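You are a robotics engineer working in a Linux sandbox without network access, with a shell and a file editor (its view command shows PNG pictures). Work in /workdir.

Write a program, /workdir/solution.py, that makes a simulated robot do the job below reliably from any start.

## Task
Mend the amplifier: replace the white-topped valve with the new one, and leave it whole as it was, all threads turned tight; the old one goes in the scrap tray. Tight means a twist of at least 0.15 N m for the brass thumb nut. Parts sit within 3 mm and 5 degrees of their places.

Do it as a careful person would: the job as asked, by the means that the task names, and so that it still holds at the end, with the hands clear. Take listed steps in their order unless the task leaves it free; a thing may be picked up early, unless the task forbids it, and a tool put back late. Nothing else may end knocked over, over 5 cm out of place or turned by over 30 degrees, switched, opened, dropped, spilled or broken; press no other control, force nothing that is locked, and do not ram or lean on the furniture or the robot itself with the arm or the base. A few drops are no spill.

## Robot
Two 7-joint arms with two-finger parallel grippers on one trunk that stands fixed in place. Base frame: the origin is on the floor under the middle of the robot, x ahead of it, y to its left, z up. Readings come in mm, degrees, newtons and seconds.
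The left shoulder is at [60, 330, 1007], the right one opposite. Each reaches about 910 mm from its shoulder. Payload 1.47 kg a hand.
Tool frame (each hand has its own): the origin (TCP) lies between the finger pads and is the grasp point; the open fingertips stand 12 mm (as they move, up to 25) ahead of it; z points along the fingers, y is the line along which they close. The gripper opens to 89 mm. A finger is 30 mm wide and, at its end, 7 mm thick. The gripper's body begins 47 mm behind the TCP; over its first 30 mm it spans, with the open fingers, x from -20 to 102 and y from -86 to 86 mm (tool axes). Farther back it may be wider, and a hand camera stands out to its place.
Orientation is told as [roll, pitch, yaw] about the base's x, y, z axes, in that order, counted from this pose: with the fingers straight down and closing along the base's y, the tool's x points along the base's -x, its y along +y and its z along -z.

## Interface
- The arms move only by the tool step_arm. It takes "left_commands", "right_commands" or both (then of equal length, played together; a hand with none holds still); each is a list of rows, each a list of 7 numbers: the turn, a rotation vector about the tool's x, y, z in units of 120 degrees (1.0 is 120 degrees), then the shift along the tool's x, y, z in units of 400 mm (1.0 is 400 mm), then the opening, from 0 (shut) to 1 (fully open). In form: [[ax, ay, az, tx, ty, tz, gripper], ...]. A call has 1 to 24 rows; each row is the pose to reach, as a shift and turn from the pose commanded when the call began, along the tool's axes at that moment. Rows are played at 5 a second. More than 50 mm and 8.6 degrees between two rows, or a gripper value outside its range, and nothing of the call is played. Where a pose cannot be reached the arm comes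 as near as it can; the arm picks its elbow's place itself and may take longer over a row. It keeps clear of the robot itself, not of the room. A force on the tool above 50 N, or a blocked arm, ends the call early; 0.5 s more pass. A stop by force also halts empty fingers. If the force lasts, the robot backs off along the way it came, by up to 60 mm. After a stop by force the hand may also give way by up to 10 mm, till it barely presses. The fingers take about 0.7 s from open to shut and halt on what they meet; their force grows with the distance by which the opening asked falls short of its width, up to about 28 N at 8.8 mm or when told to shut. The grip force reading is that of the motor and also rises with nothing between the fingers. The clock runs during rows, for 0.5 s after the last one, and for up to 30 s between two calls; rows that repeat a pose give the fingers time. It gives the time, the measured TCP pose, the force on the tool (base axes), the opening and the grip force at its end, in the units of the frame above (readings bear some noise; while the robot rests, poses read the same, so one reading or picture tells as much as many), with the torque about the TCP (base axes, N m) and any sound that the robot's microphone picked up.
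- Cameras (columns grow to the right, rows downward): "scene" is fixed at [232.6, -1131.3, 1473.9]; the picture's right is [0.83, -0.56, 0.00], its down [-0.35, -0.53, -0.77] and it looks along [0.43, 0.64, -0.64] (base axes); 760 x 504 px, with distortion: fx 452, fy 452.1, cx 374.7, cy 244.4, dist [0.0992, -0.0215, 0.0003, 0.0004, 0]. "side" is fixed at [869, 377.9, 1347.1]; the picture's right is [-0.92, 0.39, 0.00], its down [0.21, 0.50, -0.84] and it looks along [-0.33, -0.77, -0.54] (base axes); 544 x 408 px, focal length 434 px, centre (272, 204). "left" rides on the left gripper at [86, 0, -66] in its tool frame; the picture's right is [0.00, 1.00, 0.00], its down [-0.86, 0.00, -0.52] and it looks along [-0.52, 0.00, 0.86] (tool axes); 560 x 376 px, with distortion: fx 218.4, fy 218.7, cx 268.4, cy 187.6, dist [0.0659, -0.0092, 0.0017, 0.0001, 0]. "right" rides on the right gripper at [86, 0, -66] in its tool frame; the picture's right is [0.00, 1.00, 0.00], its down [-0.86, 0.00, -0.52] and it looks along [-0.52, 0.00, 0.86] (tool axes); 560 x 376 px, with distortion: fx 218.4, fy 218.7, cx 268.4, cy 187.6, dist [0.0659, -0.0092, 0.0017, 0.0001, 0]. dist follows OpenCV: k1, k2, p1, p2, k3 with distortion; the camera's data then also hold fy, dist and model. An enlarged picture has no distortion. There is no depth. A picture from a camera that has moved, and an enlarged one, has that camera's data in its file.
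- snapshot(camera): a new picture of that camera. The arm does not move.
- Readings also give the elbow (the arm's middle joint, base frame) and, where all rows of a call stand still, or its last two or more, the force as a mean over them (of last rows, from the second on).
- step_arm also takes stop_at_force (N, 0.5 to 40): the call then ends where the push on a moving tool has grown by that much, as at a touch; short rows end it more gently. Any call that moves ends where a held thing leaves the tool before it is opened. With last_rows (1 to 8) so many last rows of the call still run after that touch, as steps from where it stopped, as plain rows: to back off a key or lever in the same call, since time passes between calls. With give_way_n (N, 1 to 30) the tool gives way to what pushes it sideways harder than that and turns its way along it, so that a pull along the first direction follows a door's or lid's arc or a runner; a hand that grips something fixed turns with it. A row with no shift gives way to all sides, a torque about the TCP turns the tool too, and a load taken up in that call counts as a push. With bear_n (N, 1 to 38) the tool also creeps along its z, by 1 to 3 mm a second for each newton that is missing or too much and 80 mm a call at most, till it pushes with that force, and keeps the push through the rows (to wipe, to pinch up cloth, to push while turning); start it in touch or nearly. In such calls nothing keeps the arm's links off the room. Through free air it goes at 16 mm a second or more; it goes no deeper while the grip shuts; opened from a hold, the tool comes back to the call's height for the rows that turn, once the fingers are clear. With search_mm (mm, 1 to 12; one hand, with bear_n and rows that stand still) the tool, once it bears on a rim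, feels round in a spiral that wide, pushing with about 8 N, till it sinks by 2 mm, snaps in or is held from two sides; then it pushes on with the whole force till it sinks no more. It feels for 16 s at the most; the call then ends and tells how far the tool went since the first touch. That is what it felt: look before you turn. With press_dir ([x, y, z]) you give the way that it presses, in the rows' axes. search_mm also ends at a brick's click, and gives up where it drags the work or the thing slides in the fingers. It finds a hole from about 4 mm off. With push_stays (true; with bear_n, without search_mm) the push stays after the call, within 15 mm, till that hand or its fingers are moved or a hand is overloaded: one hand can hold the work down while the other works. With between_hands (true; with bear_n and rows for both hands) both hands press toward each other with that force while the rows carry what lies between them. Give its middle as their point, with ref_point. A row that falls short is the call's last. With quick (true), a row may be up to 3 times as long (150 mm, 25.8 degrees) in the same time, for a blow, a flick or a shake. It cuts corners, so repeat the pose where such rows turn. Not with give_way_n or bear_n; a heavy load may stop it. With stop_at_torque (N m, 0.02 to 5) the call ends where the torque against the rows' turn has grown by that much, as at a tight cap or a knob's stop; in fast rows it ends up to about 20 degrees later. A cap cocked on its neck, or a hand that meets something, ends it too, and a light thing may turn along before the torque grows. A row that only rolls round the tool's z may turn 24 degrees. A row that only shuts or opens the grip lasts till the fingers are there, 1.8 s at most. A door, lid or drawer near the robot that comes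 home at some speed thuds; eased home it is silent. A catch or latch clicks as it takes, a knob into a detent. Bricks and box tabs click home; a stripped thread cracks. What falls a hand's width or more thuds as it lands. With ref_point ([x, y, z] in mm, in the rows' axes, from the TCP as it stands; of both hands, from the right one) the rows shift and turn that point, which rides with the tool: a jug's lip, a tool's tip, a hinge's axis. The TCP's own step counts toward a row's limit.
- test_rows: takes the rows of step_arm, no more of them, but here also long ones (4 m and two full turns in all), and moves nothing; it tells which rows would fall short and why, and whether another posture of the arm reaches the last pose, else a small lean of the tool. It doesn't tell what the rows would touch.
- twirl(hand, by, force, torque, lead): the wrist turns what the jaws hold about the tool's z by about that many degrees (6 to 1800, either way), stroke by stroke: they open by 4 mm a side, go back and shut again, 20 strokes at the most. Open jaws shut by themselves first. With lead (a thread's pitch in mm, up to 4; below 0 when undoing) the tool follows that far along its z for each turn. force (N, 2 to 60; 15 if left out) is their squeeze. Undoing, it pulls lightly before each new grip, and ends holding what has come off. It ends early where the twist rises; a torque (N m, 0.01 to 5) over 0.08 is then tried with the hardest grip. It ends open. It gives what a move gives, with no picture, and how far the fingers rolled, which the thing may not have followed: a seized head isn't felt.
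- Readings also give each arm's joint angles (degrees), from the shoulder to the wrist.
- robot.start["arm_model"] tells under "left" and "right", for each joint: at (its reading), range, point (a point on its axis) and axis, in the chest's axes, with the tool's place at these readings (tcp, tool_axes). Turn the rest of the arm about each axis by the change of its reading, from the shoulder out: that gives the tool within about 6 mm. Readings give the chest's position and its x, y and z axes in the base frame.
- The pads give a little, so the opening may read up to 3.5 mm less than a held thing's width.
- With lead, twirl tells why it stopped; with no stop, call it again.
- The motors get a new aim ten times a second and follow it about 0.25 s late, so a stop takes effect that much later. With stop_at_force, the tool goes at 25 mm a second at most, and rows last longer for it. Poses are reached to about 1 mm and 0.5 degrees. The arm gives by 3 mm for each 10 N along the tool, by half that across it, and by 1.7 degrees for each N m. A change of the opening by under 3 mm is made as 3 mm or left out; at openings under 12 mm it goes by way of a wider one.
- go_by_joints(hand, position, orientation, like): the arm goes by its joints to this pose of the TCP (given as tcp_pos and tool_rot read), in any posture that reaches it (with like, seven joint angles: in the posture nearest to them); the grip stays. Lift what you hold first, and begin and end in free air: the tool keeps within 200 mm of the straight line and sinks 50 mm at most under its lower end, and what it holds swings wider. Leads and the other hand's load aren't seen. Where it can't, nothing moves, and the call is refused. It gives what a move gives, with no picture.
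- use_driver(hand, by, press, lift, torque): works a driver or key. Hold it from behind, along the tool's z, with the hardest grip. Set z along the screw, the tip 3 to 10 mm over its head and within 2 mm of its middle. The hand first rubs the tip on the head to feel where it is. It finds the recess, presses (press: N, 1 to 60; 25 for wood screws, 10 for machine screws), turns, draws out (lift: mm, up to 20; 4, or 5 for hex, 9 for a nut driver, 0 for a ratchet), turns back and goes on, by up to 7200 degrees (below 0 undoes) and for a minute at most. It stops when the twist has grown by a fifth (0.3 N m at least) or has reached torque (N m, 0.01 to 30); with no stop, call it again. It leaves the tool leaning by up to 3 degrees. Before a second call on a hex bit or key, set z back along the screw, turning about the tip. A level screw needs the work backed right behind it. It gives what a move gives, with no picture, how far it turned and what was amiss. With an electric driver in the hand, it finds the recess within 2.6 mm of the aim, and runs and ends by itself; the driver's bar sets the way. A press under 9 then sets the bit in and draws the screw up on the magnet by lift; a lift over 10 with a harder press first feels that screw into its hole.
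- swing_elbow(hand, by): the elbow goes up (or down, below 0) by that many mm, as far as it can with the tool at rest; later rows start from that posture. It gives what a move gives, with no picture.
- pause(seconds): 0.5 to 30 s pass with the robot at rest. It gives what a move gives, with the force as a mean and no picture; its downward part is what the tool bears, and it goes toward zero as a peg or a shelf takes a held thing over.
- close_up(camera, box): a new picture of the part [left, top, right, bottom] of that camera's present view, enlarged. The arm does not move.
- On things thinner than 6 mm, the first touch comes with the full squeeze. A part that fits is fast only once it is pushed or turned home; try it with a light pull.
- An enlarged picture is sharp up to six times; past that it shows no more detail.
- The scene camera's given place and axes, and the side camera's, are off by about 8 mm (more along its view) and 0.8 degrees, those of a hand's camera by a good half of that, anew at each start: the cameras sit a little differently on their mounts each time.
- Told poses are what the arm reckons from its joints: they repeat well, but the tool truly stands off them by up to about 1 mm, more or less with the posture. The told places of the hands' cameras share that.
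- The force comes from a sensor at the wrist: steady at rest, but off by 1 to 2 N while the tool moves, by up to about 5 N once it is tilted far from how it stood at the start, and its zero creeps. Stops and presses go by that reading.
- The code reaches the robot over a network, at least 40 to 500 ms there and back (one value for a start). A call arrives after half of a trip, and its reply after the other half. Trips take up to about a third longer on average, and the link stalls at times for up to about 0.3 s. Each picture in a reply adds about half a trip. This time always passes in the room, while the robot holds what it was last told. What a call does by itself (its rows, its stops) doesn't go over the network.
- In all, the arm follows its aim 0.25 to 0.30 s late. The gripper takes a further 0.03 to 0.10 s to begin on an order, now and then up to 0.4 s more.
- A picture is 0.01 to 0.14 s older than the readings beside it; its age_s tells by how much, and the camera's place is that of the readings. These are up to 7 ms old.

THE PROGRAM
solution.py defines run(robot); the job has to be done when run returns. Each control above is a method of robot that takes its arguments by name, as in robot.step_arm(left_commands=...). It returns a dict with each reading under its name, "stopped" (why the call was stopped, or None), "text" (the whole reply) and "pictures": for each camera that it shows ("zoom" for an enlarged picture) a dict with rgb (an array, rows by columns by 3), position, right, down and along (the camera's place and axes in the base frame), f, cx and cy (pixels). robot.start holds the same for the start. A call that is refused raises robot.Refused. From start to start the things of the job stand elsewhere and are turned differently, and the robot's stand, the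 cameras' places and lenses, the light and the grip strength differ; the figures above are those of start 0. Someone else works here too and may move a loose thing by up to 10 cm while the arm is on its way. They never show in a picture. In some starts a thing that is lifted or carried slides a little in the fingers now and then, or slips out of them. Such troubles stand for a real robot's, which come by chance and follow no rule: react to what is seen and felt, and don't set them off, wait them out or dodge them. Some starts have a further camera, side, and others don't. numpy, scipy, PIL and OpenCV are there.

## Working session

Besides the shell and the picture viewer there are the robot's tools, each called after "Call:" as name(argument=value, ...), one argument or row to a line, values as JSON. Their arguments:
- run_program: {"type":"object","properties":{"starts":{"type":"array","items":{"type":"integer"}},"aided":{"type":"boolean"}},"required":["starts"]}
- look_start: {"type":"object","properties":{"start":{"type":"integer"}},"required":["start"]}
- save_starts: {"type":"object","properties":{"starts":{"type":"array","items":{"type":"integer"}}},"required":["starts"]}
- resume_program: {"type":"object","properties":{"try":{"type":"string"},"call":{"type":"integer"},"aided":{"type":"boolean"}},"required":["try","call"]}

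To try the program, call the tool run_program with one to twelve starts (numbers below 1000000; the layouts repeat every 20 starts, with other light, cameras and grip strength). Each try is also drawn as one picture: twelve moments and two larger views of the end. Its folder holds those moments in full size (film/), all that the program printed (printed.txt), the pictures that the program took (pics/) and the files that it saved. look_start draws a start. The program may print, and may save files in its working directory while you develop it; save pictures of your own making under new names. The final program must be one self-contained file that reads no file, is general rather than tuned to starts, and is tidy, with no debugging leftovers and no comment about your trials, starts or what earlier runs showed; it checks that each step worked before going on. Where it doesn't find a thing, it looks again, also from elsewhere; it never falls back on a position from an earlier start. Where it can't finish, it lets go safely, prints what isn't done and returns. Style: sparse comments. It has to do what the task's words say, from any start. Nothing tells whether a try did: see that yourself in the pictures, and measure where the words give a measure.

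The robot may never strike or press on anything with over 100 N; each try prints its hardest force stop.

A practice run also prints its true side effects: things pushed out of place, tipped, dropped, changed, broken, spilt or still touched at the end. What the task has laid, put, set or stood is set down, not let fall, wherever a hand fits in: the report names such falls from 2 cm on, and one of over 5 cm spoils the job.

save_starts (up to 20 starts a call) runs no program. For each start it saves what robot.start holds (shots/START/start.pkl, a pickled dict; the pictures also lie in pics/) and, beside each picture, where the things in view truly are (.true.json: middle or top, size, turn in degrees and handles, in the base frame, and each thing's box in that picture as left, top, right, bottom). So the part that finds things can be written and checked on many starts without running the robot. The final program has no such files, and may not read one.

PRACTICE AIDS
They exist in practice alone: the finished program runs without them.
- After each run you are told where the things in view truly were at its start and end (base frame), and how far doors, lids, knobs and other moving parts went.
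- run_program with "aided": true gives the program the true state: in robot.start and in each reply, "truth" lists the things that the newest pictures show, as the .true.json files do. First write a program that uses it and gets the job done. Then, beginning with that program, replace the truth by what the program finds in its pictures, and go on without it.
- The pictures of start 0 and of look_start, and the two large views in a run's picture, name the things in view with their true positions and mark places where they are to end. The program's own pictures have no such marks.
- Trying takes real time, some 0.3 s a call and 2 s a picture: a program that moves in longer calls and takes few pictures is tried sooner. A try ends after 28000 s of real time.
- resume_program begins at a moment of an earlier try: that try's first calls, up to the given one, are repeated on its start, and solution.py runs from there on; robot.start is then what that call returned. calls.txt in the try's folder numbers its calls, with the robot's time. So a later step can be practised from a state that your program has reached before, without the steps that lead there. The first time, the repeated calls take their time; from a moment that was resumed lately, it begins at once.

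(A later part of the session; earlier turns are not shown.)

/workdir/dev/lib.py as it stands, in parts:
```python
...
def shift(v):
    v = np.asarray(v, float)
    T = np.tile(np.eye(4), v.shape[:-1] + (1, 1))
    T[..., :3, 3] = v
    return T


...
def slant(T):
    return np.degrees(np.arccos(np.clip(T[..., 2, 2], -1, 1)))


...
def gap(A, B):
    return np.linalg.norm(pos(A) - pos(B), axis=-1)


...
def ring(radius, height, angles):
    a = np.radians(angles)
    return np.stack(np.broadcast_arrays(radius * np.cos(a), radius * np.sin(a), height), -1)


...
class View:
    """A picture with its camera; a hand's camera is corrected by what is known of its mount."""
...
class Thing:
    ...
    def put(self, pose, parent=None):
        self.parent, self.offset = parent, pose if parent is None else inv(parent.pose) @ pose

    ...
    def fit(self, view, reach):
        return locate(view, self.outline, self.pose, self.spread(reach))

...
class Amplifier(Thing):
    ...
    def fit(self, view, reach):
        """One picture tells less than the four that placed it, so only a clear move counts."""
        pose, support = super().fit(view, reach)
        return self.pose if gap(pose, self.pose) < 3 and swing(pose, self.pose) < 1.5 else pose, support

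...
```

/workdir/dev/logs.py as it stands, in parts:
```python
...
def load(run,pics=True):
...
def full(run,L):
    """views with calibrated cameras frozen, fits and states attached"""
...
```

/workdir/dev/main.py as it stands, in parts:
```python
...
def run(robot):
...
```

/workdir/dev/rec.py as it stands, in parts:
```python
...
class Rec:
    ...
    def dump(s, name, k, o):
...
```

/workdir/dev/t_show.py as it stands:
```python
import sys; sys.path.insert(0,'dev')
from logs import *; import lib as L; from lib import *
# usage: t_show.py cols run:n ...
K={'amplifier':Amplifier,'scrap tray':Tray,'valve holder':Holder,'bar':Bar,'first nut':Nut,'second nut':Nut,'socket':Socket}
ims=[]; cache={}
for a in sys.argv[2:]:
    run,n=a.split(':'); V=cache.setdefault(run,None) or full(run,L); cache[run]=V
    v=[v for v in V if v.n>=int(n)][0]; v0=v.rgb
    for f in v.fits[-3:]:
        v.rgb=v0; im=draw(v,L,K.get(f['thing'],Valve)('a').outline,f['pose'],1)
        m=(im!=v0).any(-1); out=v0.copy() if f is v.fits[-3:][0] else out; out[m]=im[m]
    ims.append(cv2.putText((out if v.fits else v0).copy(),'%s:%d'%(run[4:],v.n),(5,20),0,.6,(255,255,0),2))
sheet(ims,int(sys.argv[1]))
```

```bash
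cd /workdir; python dev/t_show.py 2 015_start1:81 015_start5:86 015_start5:24 015_start8:86; grep -h "# fit first nut\|# fit second nut" runs/015*/trace.txt | awk '{print $8}' | sort | tr '\n' ' '
```

```text
0.46 0.49 0.50 0.51 0.51 0.52 0.52 0.53 0.53 0.53 0.54 0.54 0.54 0.54 0.55 0.55 0.55 0.56 0.56 0.56 0.57 0.57 0.58 0.59 0.65 0.67 0.68 0.69 0.70 0.71 0.72 0.72 0.73 0.73 0.76 0.76 0.76 0.77 0.78 0.78 0.78 0.80 0.81 0.82 0.82 0.82 0.83 0.84 0.84 0.84 0.84 0.85 0.85 0.85 0.85 0.85 0.86 0.88 0.89 0.89 0.89 0.90 0.91 0.91 0.92 0.92 0.93 0.93 0.93 0.94 0.94 0.95 0.96 0.96 0.98 
```

View /workdir/dev/a.png

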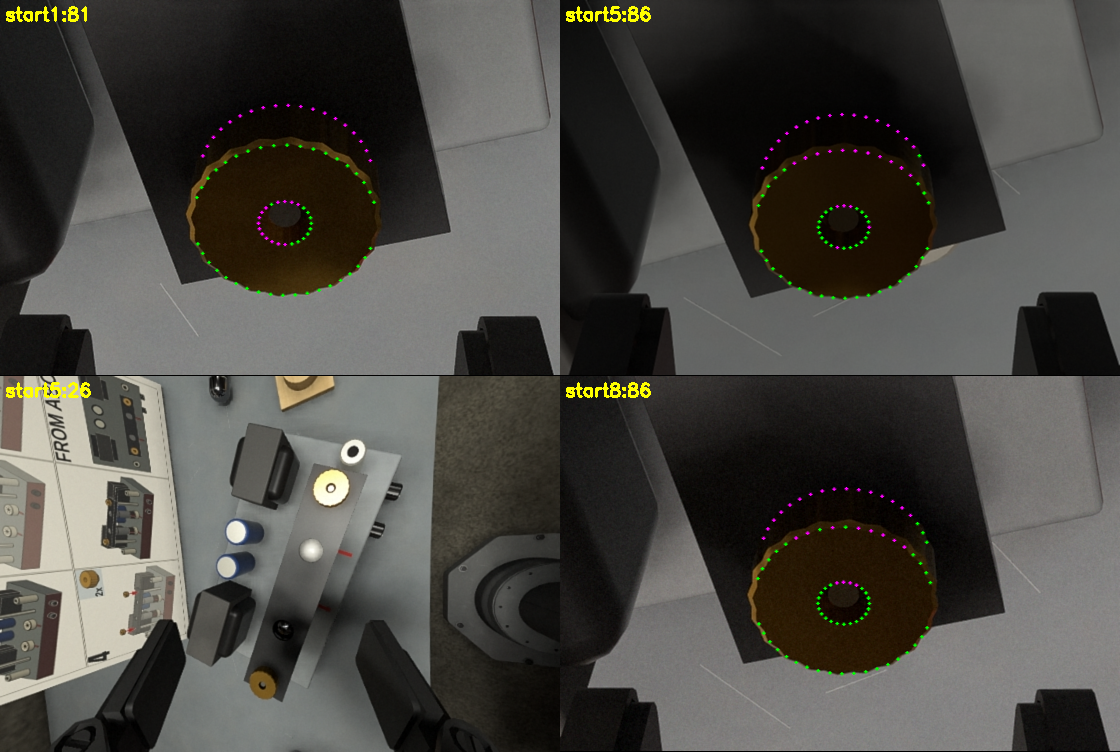

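```bash
cd /workdir; cat > dev/mk_fits.py <<'E'
import sys,glob; sys.path.insert(0,'dev')
from logs import *; import lib as L; from lib import *
out=[]
for d in sorted(sum((glob.glob('runs/'+a) for a in sys.argv[1:]),[])):
    for v in full(d[5:],L):
        if v.fits:
            v.run=d[5:]; v.told=v.pose; v.toolpose=v.tool if False else None; v.hand=None; out.append(v)
print(len(out)); pickle.dump(out,open('/tmp/fits.pkl','wb'))
E
python dev/mk_fits.py '015_*' '013_start3'
cat > dev/t_sup.py <<'E'
import sys,collections; sys.path.insert(0,'dev')
from logs import *; import lib as L; from lib import *
K={'amplifier':Amplifier,'scrap tray':Tray,'valve holder':Holder,'bar':Bar,'first nut':Nut,'second nut':Nut,'socket':Socket}
V=pickle.load(open('/tmp/fits.pkl','rb')); rng=np.random.default_rng(0)
if sys.argv[1]!='now':
    g=float(sys.argv[1])
    def smooth(self,width):
        width=round(width,1)
        if width not in self.blurred: self.blurred={width:2*np.sqrt(75+g)*np.sqrt(cv2.GaussianBlur(self.rgb.astype(np.float32),(0,0),width)+g)}
        return self.blurred[width]
    View.smooth=smooth
S=collections.defaultdict(list)
for v in V:
    f=[f for f in v.fits if not f.get('held')]
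    if not f or f[-1]['sup']<.42 and f[-1]['thing']!='scrap tray': continue
    f=f[-1]; t=K.get(f['thing'],Valve)('a'); t.put(f['pose']); T,s=t.fit(v,7)
    d=ring(rng.uniform(14,35),0,rng.uniform(0,360)); t.put(shift(d)@f['pose']); T2,s2=t.fit(v,7)
    S[type(t).__name__+(' lying' if slant(T)>45 else '')].append((s,s2 if gap(T2,T)>4 else 0,v.run[9:]+':%d'%v.n))
for k,a in S.items():
    a.sort(); print('%-12s n=%3d true'%(k,len(a)),' '.join('%.2f(%s)'%(x[0],x[2]) for x in a[:4]),'med %.2f'%a[len(a)//2][0],'| false',' '.join('%.2f'%x for x in sorted(x[1] for x in a)[::-1][:6]))
E
(python dev/t_sup.py now > /tmp/a & python dev/t_sup.py 4 > /tmp/b; wait); cat /tmp/a; echo; cat /tmp/b
```

```text
251
Nut          n= 78 true 0.46(5:86) 0.49(13:93) 0.50(5:101) 0.51(8:101) med 0.76 | false 0.60 0.55 0.50 0.37 0.32 0.29
Bar          n= 20 true 0.59(16:143) 0.61(16:154) 0.65(9:135) 0.65(17:175) med 0.74 | false 0.35 0.34 0.25 0.22 0.21 0.20
Tray         n= 20 true 0.44(3:142) 0.49(10:164) 0.61(16:166) 0.62(12:158) med 0.82 | false 0.60 0.55 0.47 0.38 0.37 0.35
Valve        n= 45 true 0.49(16:159) 0.82(17:180) 0.86(9:195) 0.87(6:194) med 0.94 | false 0.68 0.58 0.57 0.53 0.45 0.42
Holder       n= 23 true 0.80(3:171) 0.82(12:207) 0.88(10:185) 0.88(9:165) med 0.96 | false 0.34 0.33 0.33 0.32 0.32 0.28
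Valve lying  n= 26 true 0.69(6:28) 0.73(10:170) 0.75(6:161) 0.78(9:20) med 0.82 | false 0.68 0.46 0.43 0.42 0.40 0.40
Socket       n= 10 true 0.84(9:186) 0.89(10:212) 0.91(6:201) 0.92(3:200) med 0.99 | false 0.22 0.17 0.17 0.15 0.13 0.09
Amplifier    n= 18 true 0.47(12:279) 0.50(10:253) 0.54(3:221) 0.57(12:371) med 0.71 | false 0.45 0.31 0.26 0.25 0.18 0.17

Nut          n= 78 true 0.69(5:86) 0.71(5:101) 0.72(13:93) 0.73(5:96) med 0.88 | false 0.65 0.60 0.50 0.38 0.36 0.34
Bar          n= 20 true 0.62(16:143) 0.63(16:154) 0.64(9:135) 0.66(17:250) med 0.80 | false 0.41 0.41 0.26 0.25 0.23 0.21
Tray         n= 20 true 0.44(3:142) 0.63(16:166) 0.64(12:158) 0.66(17:187) med 0.93 | false 0.66 0.60 0.50 0.43 0.38 0.37
Valve        n= 45 true 0.66(16:159) 0.76(17:180) 0.84(6:194) 0.85(9:195) med 0.94 | false 0.70 0.61 0.60 0.55 0.46 0.46
Holder       n= 23 true 0.81(12:207) 0.83(3:171) 0.86(10:185) 0.87(16:184) med 0.96 | false 0.33 0.33 0.32 0.30 0.28 0.27
Valve lying  n= 26 true 0.61(6:28) 0.74(6:167) 0.75(6:161) 0.77(10:170) med 0.83 | false 0.69 0.48 0.46 0.46 0.45 0.43
Socket       n= 10 true 0.82(9:186) 0.89(10:212) 0.90(3:200) 0.91(6:201) med 0.99 | false 0.22 0.17 0.13 0.12 0.10 0.08
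Amplifier    n= 18 true 0.47(3:221) 0.48(10:253) 0.51(12:279) 0.60(12:295) med 0.71 | false 0.44 0.32 0.28 0.23 0.17 0.17
```

```bash
cd /workdir; ls; ls src dev; wc -l src/*; cat src/10_geometry.py src/20_arm.py src/30_view.py src/32_edges.py
```

```text
__pycache__
dev
pics
runs
shots
solution.py
src
start0
dev:
a.png
b.png
base.py
build.sh
cal.pkl
cal0.pkl
ed.py
kin0.py
lay2.pkl
layout.py
layouts.pkl
lib.py
logs.py
m_left_0.png
m_left_1.png
m_right_0.png
m_right_1.png
m_scene_0.png
m_scene_1.png
main.py
mk_fits.py
mk_lay.py
mock.py
mont.py
opt.py
rec.py
sb.sh
sheet.py
summ.py
t_cal.py
t_cal2.py
t_cal3.py
t_col.py
t_geo.py
t_geo0.py
t_geo2.py
t_geo3.py
t_get.py
t_held.py
t_ik.py
t_path.py
t_q.py
t_rows.py
t_seek.py
t_show.py
t_spots.py
t_sup.py
t_v.py
x_collect.py

src:
10_geometry.py
20_arm.py
30_view.py
32_edges.py
40_things.py
50_hand.py
60_workshop.py
70_repair.py
90_main.py
  121 src/10_geometry.py
   99 src/20_arm.py
  142 src/30_view.py
  148 src/32_edges.py
  277 src/40_things.py
  208 src/50_hand.py
  290 src/60_workshop.py
  239 src/70_repair.py
   11 src/90_main.py
 1535 total
"""Replace the white-topped valve of a valve amplifier. Lengths are in mm, angles in degrees."""
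import collections
import copy
import functools
import itertools

import cv2
import numpy as np
from scipy.spatial.transform import Rotation

X, Y, Z = np.eye(3)
BENCH = 740.0
JAWS = 88.8
NOTHING = np.zeros((0, 4))


class Setback(Exception):
    """A step did not work."""


# ---------------------------------------------------------------- poses (4 x 4, often stacked)

def unit(v):
    return v / np.maximum(np.linalg.norm(v, axis=-1, keepdims=True), 1e-9)


def shift(v):
    v = np.asarray(v, float)
    T = np.tile(np.eye(4), v.shape[:-1] + (1, 1))
    T[..., :3, 3] = v
    return T


def turn(rotvec):
    v = np.asarray(rotvec, float)
    T = np.tile(np.eye(4), v.shape[:-1] + (1, 1))
    T[..., :3, :3] = Rotation.from_rotvec(v.reshape(-1, 3), degrees=True).as_matrix().reshape(v.shape + (3,))
    return T


def about(axis, angle):
    return turn(np.multiply.outer(np.asarray(angle, float), axis))


def up(height):
    return shift(np.multiply.outer(np.asarray(height, float), Z))


def flat(x, y, z, yaw=0.0):
    return shift(np.stack(np.broadcast_arrays(x, y, z), -1)) @ about(Z, yaw)


def inv(T):
    return np.linalg.inv(T)


def pos(T):
    return T[..., :3, 3]


def apply(T, points):
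    return np.asarray(points, float) @ np.swapaxes(T[..., :3, :3], -1, -2) + pos(T)[..., None, :]


def rotvec(T):
    return Rotation.from_matrix(T[:3, :3]).as_rotvec(degrees=True)


def azimuth(v):
    return np.degrees(np.arctan2(v[..., 1], v[..., 0]))


def yaw_of(T):
    return azimuth(T[..., :3, 0])


def slant(T):
    return np.degrees(np.arccos(np.clip(T[..., 2, 2], -1, 1)))


def wrap(angle):
    return (angle + 180) % 360 - 180


def gap(A, B):
    return np.linalg.norm(pos(A) - pos(B), axis=-1)


def swing(A, B):
    return np.linalg.norm(rotvec(inv(A) @ B))


def between(A, B, shares):
    shares = np.asarray(shares, float)[:, None]
    return shift(shares * (pos(B) - pos(A))) @ A @ turn(shares * rotvec(inv(A) @ B))


def back(T, distance):
    """A tool pose drawn back along the fingers."""
    return T @ up(-np.asarray(distance, float))


def ring(radius, height, angles):
    a = np.radians(angles)
    return np.stack(np.broadcast_arrays(radius * np.cos(a), radius * np.sin(a), height), -1)


def grid(*axes):
    return [a.ravel() for a in np.meshgrid(*axes, indexing="ij")]


def lattice(xs, ys, zs):
    return np.stack(grid(xs, ys, zs), -1).astype(float)


def circle(step):
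    return np.arange(-180., 180, step)


DOWN = about(Y, 180)


# ---------------------------------------------------------------- the arms

def tip_reach(opening):
    return np.sqrt(55 ** 2 - (opening / 2 - 9) ** 2) - 29.8


def hand_balls(opening):
    """Balls (x, y, z, radius) that cover fingers, gripper and camera, in the tool frame."""
    tip = tip_reach(opening)
    balls = [(0, 0, -125, 60), (0, 0, -180, 58), (86, 0, -74, 27), (62, 0, -115, 25)]
    for side in (-1, 1):
        balls += [(0, side * 24, -84, 32), (0, side * (opening / 4 + 31), tip / 2 - 76, 19)]
        for back, out, r in ((3.5, 3.5, 3.5), (13, 4.5, 4.5), (23, 6, 6), (33, 8, 8), (45, 14, 11), (59, 23, 13)):
            balls += [(x * (17 - r), side * (opening / 2 + out), tip - back, r) for x in (-1, 0, 1)]
    return np.array(balls)


def placed(T, balls):
    centres = apply(T, balls[:, :3])
    return np.concatenate([centres, np.broadcast_to(balls[:, 3:], centres.shape[:-1] + (1,))], -1)


def clearance(balls, prisms):
    """Least distance from balls to prisms: (x, y, yaw, half length, half width, corner radius, top)."""
    least = np.full(balls.shape[:-1], 1000.0)
    for x, y, yaw, hx, hy, r, top in prisms:
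        c, s = np.cos(np.radians(yaw)), np.sin(np.radians(yaw))
        dx, dy = balls[..., 0] - x, balls[..., 1] - y
        side = np.hypot(np.maximum(abs(c * dx + s * dy) - hx, 0), np.maximum(abs(c * dy - s * dx) - hy, 0)) - r
        least = np.minimum(least, np.hypot(np.maximum(side, 0), np.maximum(balls[..., 2] - top, 0)))
    return (least - balls[..., 3]).min(-1)


def headroom(balls):
    return (balls[..., 2] - balls[..., 3]).min(-1) - BENCH


class Chain:
    """Kinematics of one arm; solved with the elbow in the arm's upright plane."""

    def __init__(self, model, chest):
        self.limits = np.array(model["range"], float)
        self.points = np.array(model["point"]) + chest
        self.axes = unit(np.array(model["axis"]))
        self.tool = shift(np.array(model["tcp"]) + chest)
        self.tool[:3, :3] = Rotation.from_matrix(np.array(model["tool_axes"]).T).as_matrix()
        links = self.links(-np.array(model["at"]))
        self.points = np.array([apply(T, [p])[0] for T, p in zip(links, self.points)])
        self.axes = np.round([T[:3, :3] @ a for T, a in zip(links, self.axes)])
        self.tool = links[-1] @ self.tool
        self.shoulder = self.points[0]

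    def links(self, q):
        T, out = np.eye(4), []
        for i in range(7):
            T = T @ shift(self.points[i]) @ about(self.axes[i], q[..., i]) @ shift(-self.points[i])
            out.append(T)
        return out

    def place(self, q):
        """The tool's pose, and balls that cover forearm and wrist."""
        links = self.links(q)
        elbow, wrist, knuckle = (apply(links[i], self.points[i:i + 1]) for i in (3, 5, 6))
        centres = np.concatenate([elbow + k * (wrist - elbow) for k in (0, .3, .6, 1)] + [knuckle], -2)
        radii = np.broadcast_to(np.array([[85], [70], [75], [80], [62.]]), centres.shape[:-1] + (1,))
        return links[-1] @ self.tool, np.concatenate([centres, radii], -1)

    def solve(self, T):
        """Joint angles for stacked poses, and a cost of each posture (infinite if out of reach)."""
        upper, fore = self.points[3] - self.shoulder, self.points[5] - self.points[3]
        offset = pos(self.tool) - self.points[5]
        a, b = np.linalg.norm(upper), np.linalg.norm(fore)
        z, p = T[..., :3, 2], pos(T) - self.shoulder
        hinge = unit(np.cross(z, np.cross(np.cross(Z, p - offset[2] * z), z)))
        for _ in range(14):
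            wrist = p - offset[2] * z - offset[0] * np.cross(hinge, z)
            out, far = unit(wrist * [1, 1, 0]), np.linalg.norm(wrist, axis=-1)
            bend = np.arccos(np.clip((far ** 2 - a * a - b * b) / (2 * a * b), -1, 1))
            lift = np.arccos(wrist[..., 2] / far) - np.arctan2(b * np.sin(bend), a + b * np.cos(bend))
            pitch = (lift + bend - np.arctan2(fore[0], fore[2]))[..., None]
            forearm, normal = out * np.sin(pitch) + Z * np.cos(pitch), np.cross(Z, out)
            step = np.cross(z, forearm)
            miss = np.sum(hinge * forearm, -1)
            step = unit(step * np.sign(np.sum(step * hinge, -1, keepdims=True)))
            used, hinge = hinge, unit(hinge + .6 * step * np.minimum(1, 30 * abs(miss))[..., None])

        def angle(u, v, axis):
            return np.arctan2(np.sum(np.cross(u, v) * axis, -1), np.sum(u * v, -1))

        q2 = lift - np.arctan2(upper[0], upper[2])
        q = np.degrees(np.stack([np.arctan2(out[..., 1], out[..., 0]), q2, 0 * q2, pitch[..., 0] - q2,
                                 angle(normal, used, forearm), angle(forearm, z, used),
                                 angle(used, -T[..., :3, 1], z)], -1)) * self.axes.sum(-1)
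        room = np.minimum(q - self.limits[:, 0], self.limits[:, 1] - q).min(-1)
        fine = (far < a + b - 5) & (far > 230) & (abs(miss) < .01) & (room > 22) & (q[..., 1] > -65)
        cost = (np.maximum(far - (a + b - 45), 0) / 25) ** 2 + (q[..., 6] / 150) ** 4 + (q[..., 4] / 90) ** 2
        return q, np.where(fine, cost + np.exp(-(q[..., 5] / 15) ** 2), np.inf)

# ---------------------------------------------------------------- pictures

CAMERA = shift([86.2, 0, -65.8]) @ about(Y, -31.15) @ about(Z, 90)


def ramp(value, low, high):
    return np.clip((value - low) / (high - low), 0, 1)


def sample(image, uv):
    flat_uv = uv.reshape(-1, 2).astype(np.float32)
    padded = np.resize(flat_uv, (-(-len(flat_uv) // 1024), 1024, 2))
    values = cv2.remap(image, padded, None, cv2.INTER_LINEAR, borderMode=cv2.BORDER_REPLICATE)
    return values.reshape(-1, *image.shape[2:])[:len(flat_uv)].reshape(uv.shape[:-1] + image.shape[2:])


def hidden(points, eye, balls):
    """Which points lie behind one of the balls."""
    rays, centres = points - eye, balls[:, :3] - eye
    along = unit(rays) @ centres.T
    return ((np.sum(centres ** 2, -1) - along ** 2 < balls[:, 3] ** 2) & (along > 0)
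            & (along < np.linalg.norm(rays, axis=-1, keepdims=True))).any(-1)


class View:
    """A picture with its camera; a hand's camera is corrected by what is known of its mount."""

    def __init__(self, picture, hand=None):
        self.rgb = picture["rgb"]
        self.size = np.array(self.rgb.shape[1::-1])
        self.focal = np.array([picture["f"], picture.get("fy", picture["f"])])
        self.centre = np.array([picture["cx"], picture["cy"]])
        self.dist = picture.get("dist", np.zeros(5))
        self.told = shift(picture["position"])
        self.told[:3, :3] = Rotation.from_matrix(
            np.array([picture["right"], picture["down"], picture["along"]]).T).as_matrix()
        self.hand, self.blurred, self.blockers = hand, {}, NOTHING
        self.clear = np.zeros(self.rgb.shape[:2], np.uint8)
        self.clear[2:-2, 2:-2] = 1
        if hand:
            hand.offsets.append(pos(hand.pose) - pos(self.told @ inv(CAMERA)))
            self.bias = np.mean(hand.offsets, 0)
            self.blockers = placed(self.tool, hand.load)
            self.hide_fingers(self.tool, hand.opening, 1 if hand.calibrated else 4)

    @property
    def tool(self):
        return shift(self.bias) @ self.told @ inv(CAMERA)

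    @property
    def pose(self):
        return self.tool @ self.hand.camera if self.hand else self.told

    def pixels(self, points):
        T = self.pose
        p = (points - pos(T)) @ T[:3, :3]
        x, y = np.moveaxis(p[..., :2] / np.maximum(p[..., 2:], 1e-3), -1, 0)
        k1, k2, p1, p2, k3 = self.dist
        r = np.minimum(x * x + y * y, 3)
        bent = [x * k + 2 * p1 * x * y + p2 * (r + 2 * x * x), y * k + p1 * (r + 2 * y * y) + 2 * p2 * x * y]
        return np.clip(self.centre + self.focal * np.stack(bent, -1), -9999, 9999)

    def hide_fingers(self, tool, opening, spare=1):
        tip = tip_reach(opening)
        parts = [[(x, y, z) for x in (-40, 25) for y in (-70, 70) for z in (-47, -60)]]
        for side in (-1, 1):
            parts.append([(x * (16 + spare), side * (opening / 2 + out), tip - depth) for x in (-1, 1) for depth, out in
                          ((-spare, -spare), (-spare, 6 + spare), (45, -spare), (45, 14 + spare))])
            parts.append([(x * 15, side * y, z) for x in (-1, 1) for y, z in
                          ((opening / 2 + 2, tip - 45), (opening / 2 + 28, tip - 48), (15, -60), (65, -60))])
        for part in parts:
            uv = self.pixels(apply(tool, part))
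            cv2.fillConvexPoly(self.clear, cv2.convexHull(uv.astype(np.int32)), 0)

    def sees(self, points):
        return (sample(self.clear, self.pixels(points)) > 0) & ~hidden(points, pos(self.pose), self.blockers)

    def through_load(self):
        view = copy.copy(self)
        view.blockers = NOTHING
        return view

    def smooth(self, width):
        width = round(width, 1)
        if width not in self.blurred:
            self.blurred = {width: cv2.GaussianBlur(self.rgb.astype(np.float32), (0, 0), width)}
        return self.blurred[width]

    def colours(self):
        """Maps of how much each pixel is of a kind, judged against the grey-blue of the bench."""
        small = self.smooth(3)[::6, ::6].reshape(-1, 3) + 4
        small = small[small.mean(1) >= np.percentile(small.mean(1), 45)]
        blueness = small[:, 2] / small[:, 0]
        bench = np.median(small[blueness >= np.percentile(blueness, 80)], 0)
        log = np.log((self.smooth(.8) + 10) / (bench + 6))
        red, yellow, light = log[..., 0] - log[..., 1], log[..., 1] - log[..., 2], log.mean(-1)
        return {
            "red": ramp(red, .2, .45) * ramp(red - yellow, 0, .2),
            "brass": ramp(yellow, .35, .65) * ramp(yellow - red, 0, .2),
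            "wood": ramp(yellow, .12, .22) * ramp(yellow, .8, .6) * ramp(red, .45, .3) * ramp(light, -.45, -.15),
            "blue": ramp(yellow, -.1, -.3),
            "dark": ramp(light, -.35, -.75),
            "paper": ramp(light, .1, .3) * ramp(abs(yellow), .22, .15),
            "bench": ramp(abs(red + yellow), .17, .09) * ramp(light, -.55, -.3) * ramp(light, .4, .25),
        }


def overhead(views, kind, x, y, z, grow=0):
    """The share of the views in which each place of a level grid is of this kind."""
    points = np.stack(np.broadcast_arrays(x, y, z), -1)
    total, count = 0, .01
    for view in views:
        seen = view.sees(points)
        values = sample(view.colours[kind], view.pixels(points)) * seen
        total = total + cv2.dilate(values, np.ones((2 * grow + 1,) * 2)) * seen
        count = count + seen
    return (total / np.maximum(count, min(len(views), 1.5))).astype(np.float32)


def around(point, radius):
    return point[0] - radius, point[0] + radius, point[1] - radius, point[1] + radius


def seek(views, patches, yaws, area=(50, 1150, -1100, 900), step=5, avoid=()):
    """The level pose at which patches of (kind, places, weight, slack) fit best, and the score of that."""
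    x, y = np.meshgrid(np.arange(area[0], area[1], step), np.arange(area[2], area[3], step), indexing="ij")
    scores, layers = np.zeros((len(yaws),) + x.shape, np.float32), {}
    pad = int(max(np.linalg.norm(places[:, :2], axis=1).max() for _, places, _, _ in patches) / step) + 2
    for kind, places, weight, slack in patches:
        for place, cells in zip(places, np.swapaxes(apply(about(Z, yaws), places), 0, 1)):
            key = kind, place[2], slack
            if key not in layers:
                layers[key] = np.pad(overhead(views, kind, x, y, BENCH + place[2], int(slack / step + .5)), pad)
            for score, (i, j) in zip(scores, np.round(cells[:, :2] / step).astype(int) + pad):
                score += weight / len(places) * layers[key][i:i + x.shape[0], j:j + x.shape[1]]
    scores[:, clearance(np.stack([x, y, 0 * x, 0 * x], -1)[..., None, :], avoid) <= 0] = -9
    k, i, j = np.unravel_index(scores.argmax(), scores.shape)
    return flat(x[i, j], y[i, j], BENCH, yaws[k]), scores.max() / sum(max(p[2], 0) for p in patches)


# ---------------------------------------------------------------- fitting outlines to pictures
# An outline has a row per point: place (3), direction (3), and +1 or -1 if its inside is lighter or darker.

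def arc(x, y, z, radius, light=0, angles=np.arange(0, 360, 15)):
    return np.c_[ring(radius, z, angles) + [x, y, 0], ring(1, 0, np.add(angles, 90)), np.full(len(angles), light)]


def stroke(a, b, light=0, spacing=5):
    a, b = np.array(a, float), np.array(b, float)
    count = int(np.linalg.norm(b - a) / spacing) + 2
    points = np.linspace(a, b, count + 2)[1:-1]
    return np.c_[points, np.tile(unit(b - a), (count, 1)), np.full(count, light)]


def flanks(eye, radius, z0, z1, light=0, spacing=2):
    """The two edges of an upright cylinder, seen from eye."""
    half = np.degrees(np.arccos(min(radius / max(np.hypot(*eye[:2]), 1e-6), 1)))
    low, high = (ring(radius, z, azimuth(eye) + np.array([half, -half])) for z in (z0, z1))
    return np.vstack([stroke(low[0], high[0], light, spacing), stroke(high[1], low[1], light, spacing)])


def rim(eye, z, radius, side=0, light=0):
    """The near (side 0) or far (side 180) half of a cylinder's rim."""
    return arc(0, 0, z, radius, light, azimuth(eye) + side + np.arange(-72, 73, 8.))


def dome(eye, z, radius):
    ray = eye - z * Z
    across = unit(np.cross(ray, X + .01 * Y))
    axes = np.array([across, np.cross(unit(ray), across), unit(ray)])
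    sine = radius / np.linalg.norm(ray)
    rows = arc(0, 0, radius * sine, radius * np.sqrt(1 - sine ** 2), 0, np.arange(0, 360, 8.))
    rows = np.c_[rows[:, :3] @ axes + z * Z, rows[:, 3:6] @ axes, rows[:, 6]]
    return rows[rows[:, 2] > z - 3]


def frame(x0, x1, y0, y1, z, light=0, spacing=5):
    corners = [(x0, y0, z), (x1, y0, z), (x1, y1, z), (x0, y1, z)]
    return np.vstack([stroke(a, b, light, spacing) for a, b in zip(corners, corners[1:] + corners[:1])])


class Trace:
    """An outline as one picture should show it."""

    def __init__(self, view, outline, T):
        rows = outline(apply(inv(T), [pos(view.pose)])[0])
        rows = rows[view.sees(apply(T, rows[:, :3]))]
        self.view, self.points, self.light = view, rows[:, :3], rows[:, 6]
        along = unit(view.pixels(apply(T, rows[:, :3] + .1 * rows[:, 3:6])) - self.pixels(T))
        self.normal = along[:, ::-1] * [1, -1]
        self.scale = view.focal[0] / ((apply(T, self.points) - pos(view.pose)) @ view.pose[:3, 2])

    def pixels(self, T):
        return self.view.pixels(apply(T, self.points))

    def strength(self, uv, image, width):
        slope = sample(image, uv + width * self.normal) - sample(image, uv - width * self.normal)
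        return np.where(self.light, np.maximum(self.light * slope.mean(-1), 0), np.sqrt((slope ** 2).mean(-1)))

    def score(self, T, blur):
        """How well stacked poses lie on edges that are about blur mm wide."""
        width = max(blur * np.median(self.scale) / 2, .8)
        return np.tanh(self.strength(self.pixels(T), self.view.smooth(width), width) / 14).mean(-1)

    def match(self, T, reach):
        """Finds the edge across each point, within reach mm."""
        uv, steps = self.pixels(T), np.linspace(-1, 1, 33)[:, None]
        width = max(.15 * np.median(self.scale), .9)
        offsets = steps * np.maximum(reach * self.scale, 2)
        s = self.strength(uv + offsets[..., None] * self.normal, self.view.smooth(width), width)
        peak = (s[1:-1] >= s[:-2]) & (s[1:-1] > s[2:])
        k, i = (np.sqrt(s[1:-1]) * peak * (1 - .6 * steps[1:-1] ** 2)).argmax(0) + 1, np.arange(len(uv))
        a, b, c = s[k - 1, i], s[k, i], s[k + 1, i]
        found = offsets[k, i] + (offsets[1] - offsets[0]) * (c - a) / np.maximum(4 * b - 2 * a - 2 * c, 1e-6)
        self.weight = peak[k - 1, i] * np.clip((b - 3) / 8, 0, 1)
        self.found = uv + np.where(self.weight > 0, found, 0)[:, None] * self.normal

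    def misses(self, T):
        return np.sum((self.pixels(T) - self.found) * self.normal, -1) / self.scale

    def support(self, T, tolerance=.6):
        return np.sum(self.weight * (abs(self.misses(T)) < tolerance)) / max(len(self.points), 1)


def solve_pose(traces, place, p, spread, noise):
    """Robust fit of the numbers that place() turns into a pose; spread is how far each is likely to be off 0."""
    def misses(p):
        T = place(p)
        return np.concatenate([t.misses(T) for t in traces])

    trust = np.concatenate([t.weight for t in traces])
    for _ in range(4):
        r = misses(p)
        J = np.array([misses(p + d) - r for d in np.eye(len(p)) * .01]).T * 100
        step = np.zeros(len(p))
        for _ in range(5):
            w = trust / (1 + ((r + J @ step) / noise) ** 2) ** 2 / (4 * noise) ** 2
            step = -np.linalg.solve(J.T * w @ J + np.diag(spread ** -2.), J.T * w @ r + p / spread ** 2)
        p = p + step
    return p


def scan(views, outline, T, shifts, turns, blur):
    """The best few of these shifts and turns of T, given in its own axes, each with its score."""
    found = []
    for base in T @ turns:
        poses = shift(shifts @ T[:3, :3].T) @ base
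        traces = [trace for trace in (Trace(view, outline, base) for view in views) if len(trace.points) > 8]
        if traces:
            scores = sum(trace.score(poses, blur) for trace in traces) / len(views)
            found.append((poses[scores.argmax()], scores.max()))
    return sorted(found, key=lambda fit: -fit[1])[:3]


def best(fits, default=None):
    return max(fits, key=lambda fit: fit[1], default=(default, 0))


def span(reach, step):
    return step * np.arange(-int(reach / step), int(reach / step) + 1)


def refine(view, outline, T, spread, reaches=(2, 1.2, .8)):
    """Fits T by those shifts and turns whose spread is not 0; gives it with the share of edges met."""
    spread = np.array(spread, float)
    free = np.eye(6)[spread > 0]

    def place(p):
        return T @ shift((p @ free)[:3]) @ turn((p @ free)[3:])

    p = np.zeros(len(free))
    for reach in reaches:
        trace = Trace(view, outline, place(p))
        if len(trace.points) <= 8:
            return T, 0
        trace.match(place(p), reach)
        p = solve_pose([trace], place, p, free @ spread, reach / 2.5)
    return place(p), trace.support(place(p))


def locate(view, outline, T, spread):
    """Searches for an outline within the spread (three shifts, three turns) of T, in its own axes."""
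    step = max(max(spread[:3]) / 8, .8)
    angle = np.degrees(1.5 * step / np.linalg.norm(outline(500 * Z)[:, :3], axis=1).max())
    spans = [span(reach, size) for reach, size in zip(spread, [step] * 3 + [angle] * 3)]
    guesses = scan([view], outline, T, lattice(*spans[:3]), turn(lattice(*spans[3:])), step)
    return best((refine(view, outline, guess, spread, (max(2 * step, 2), 2, 1.2, .8)) for guess, _ in guesses), T)
```

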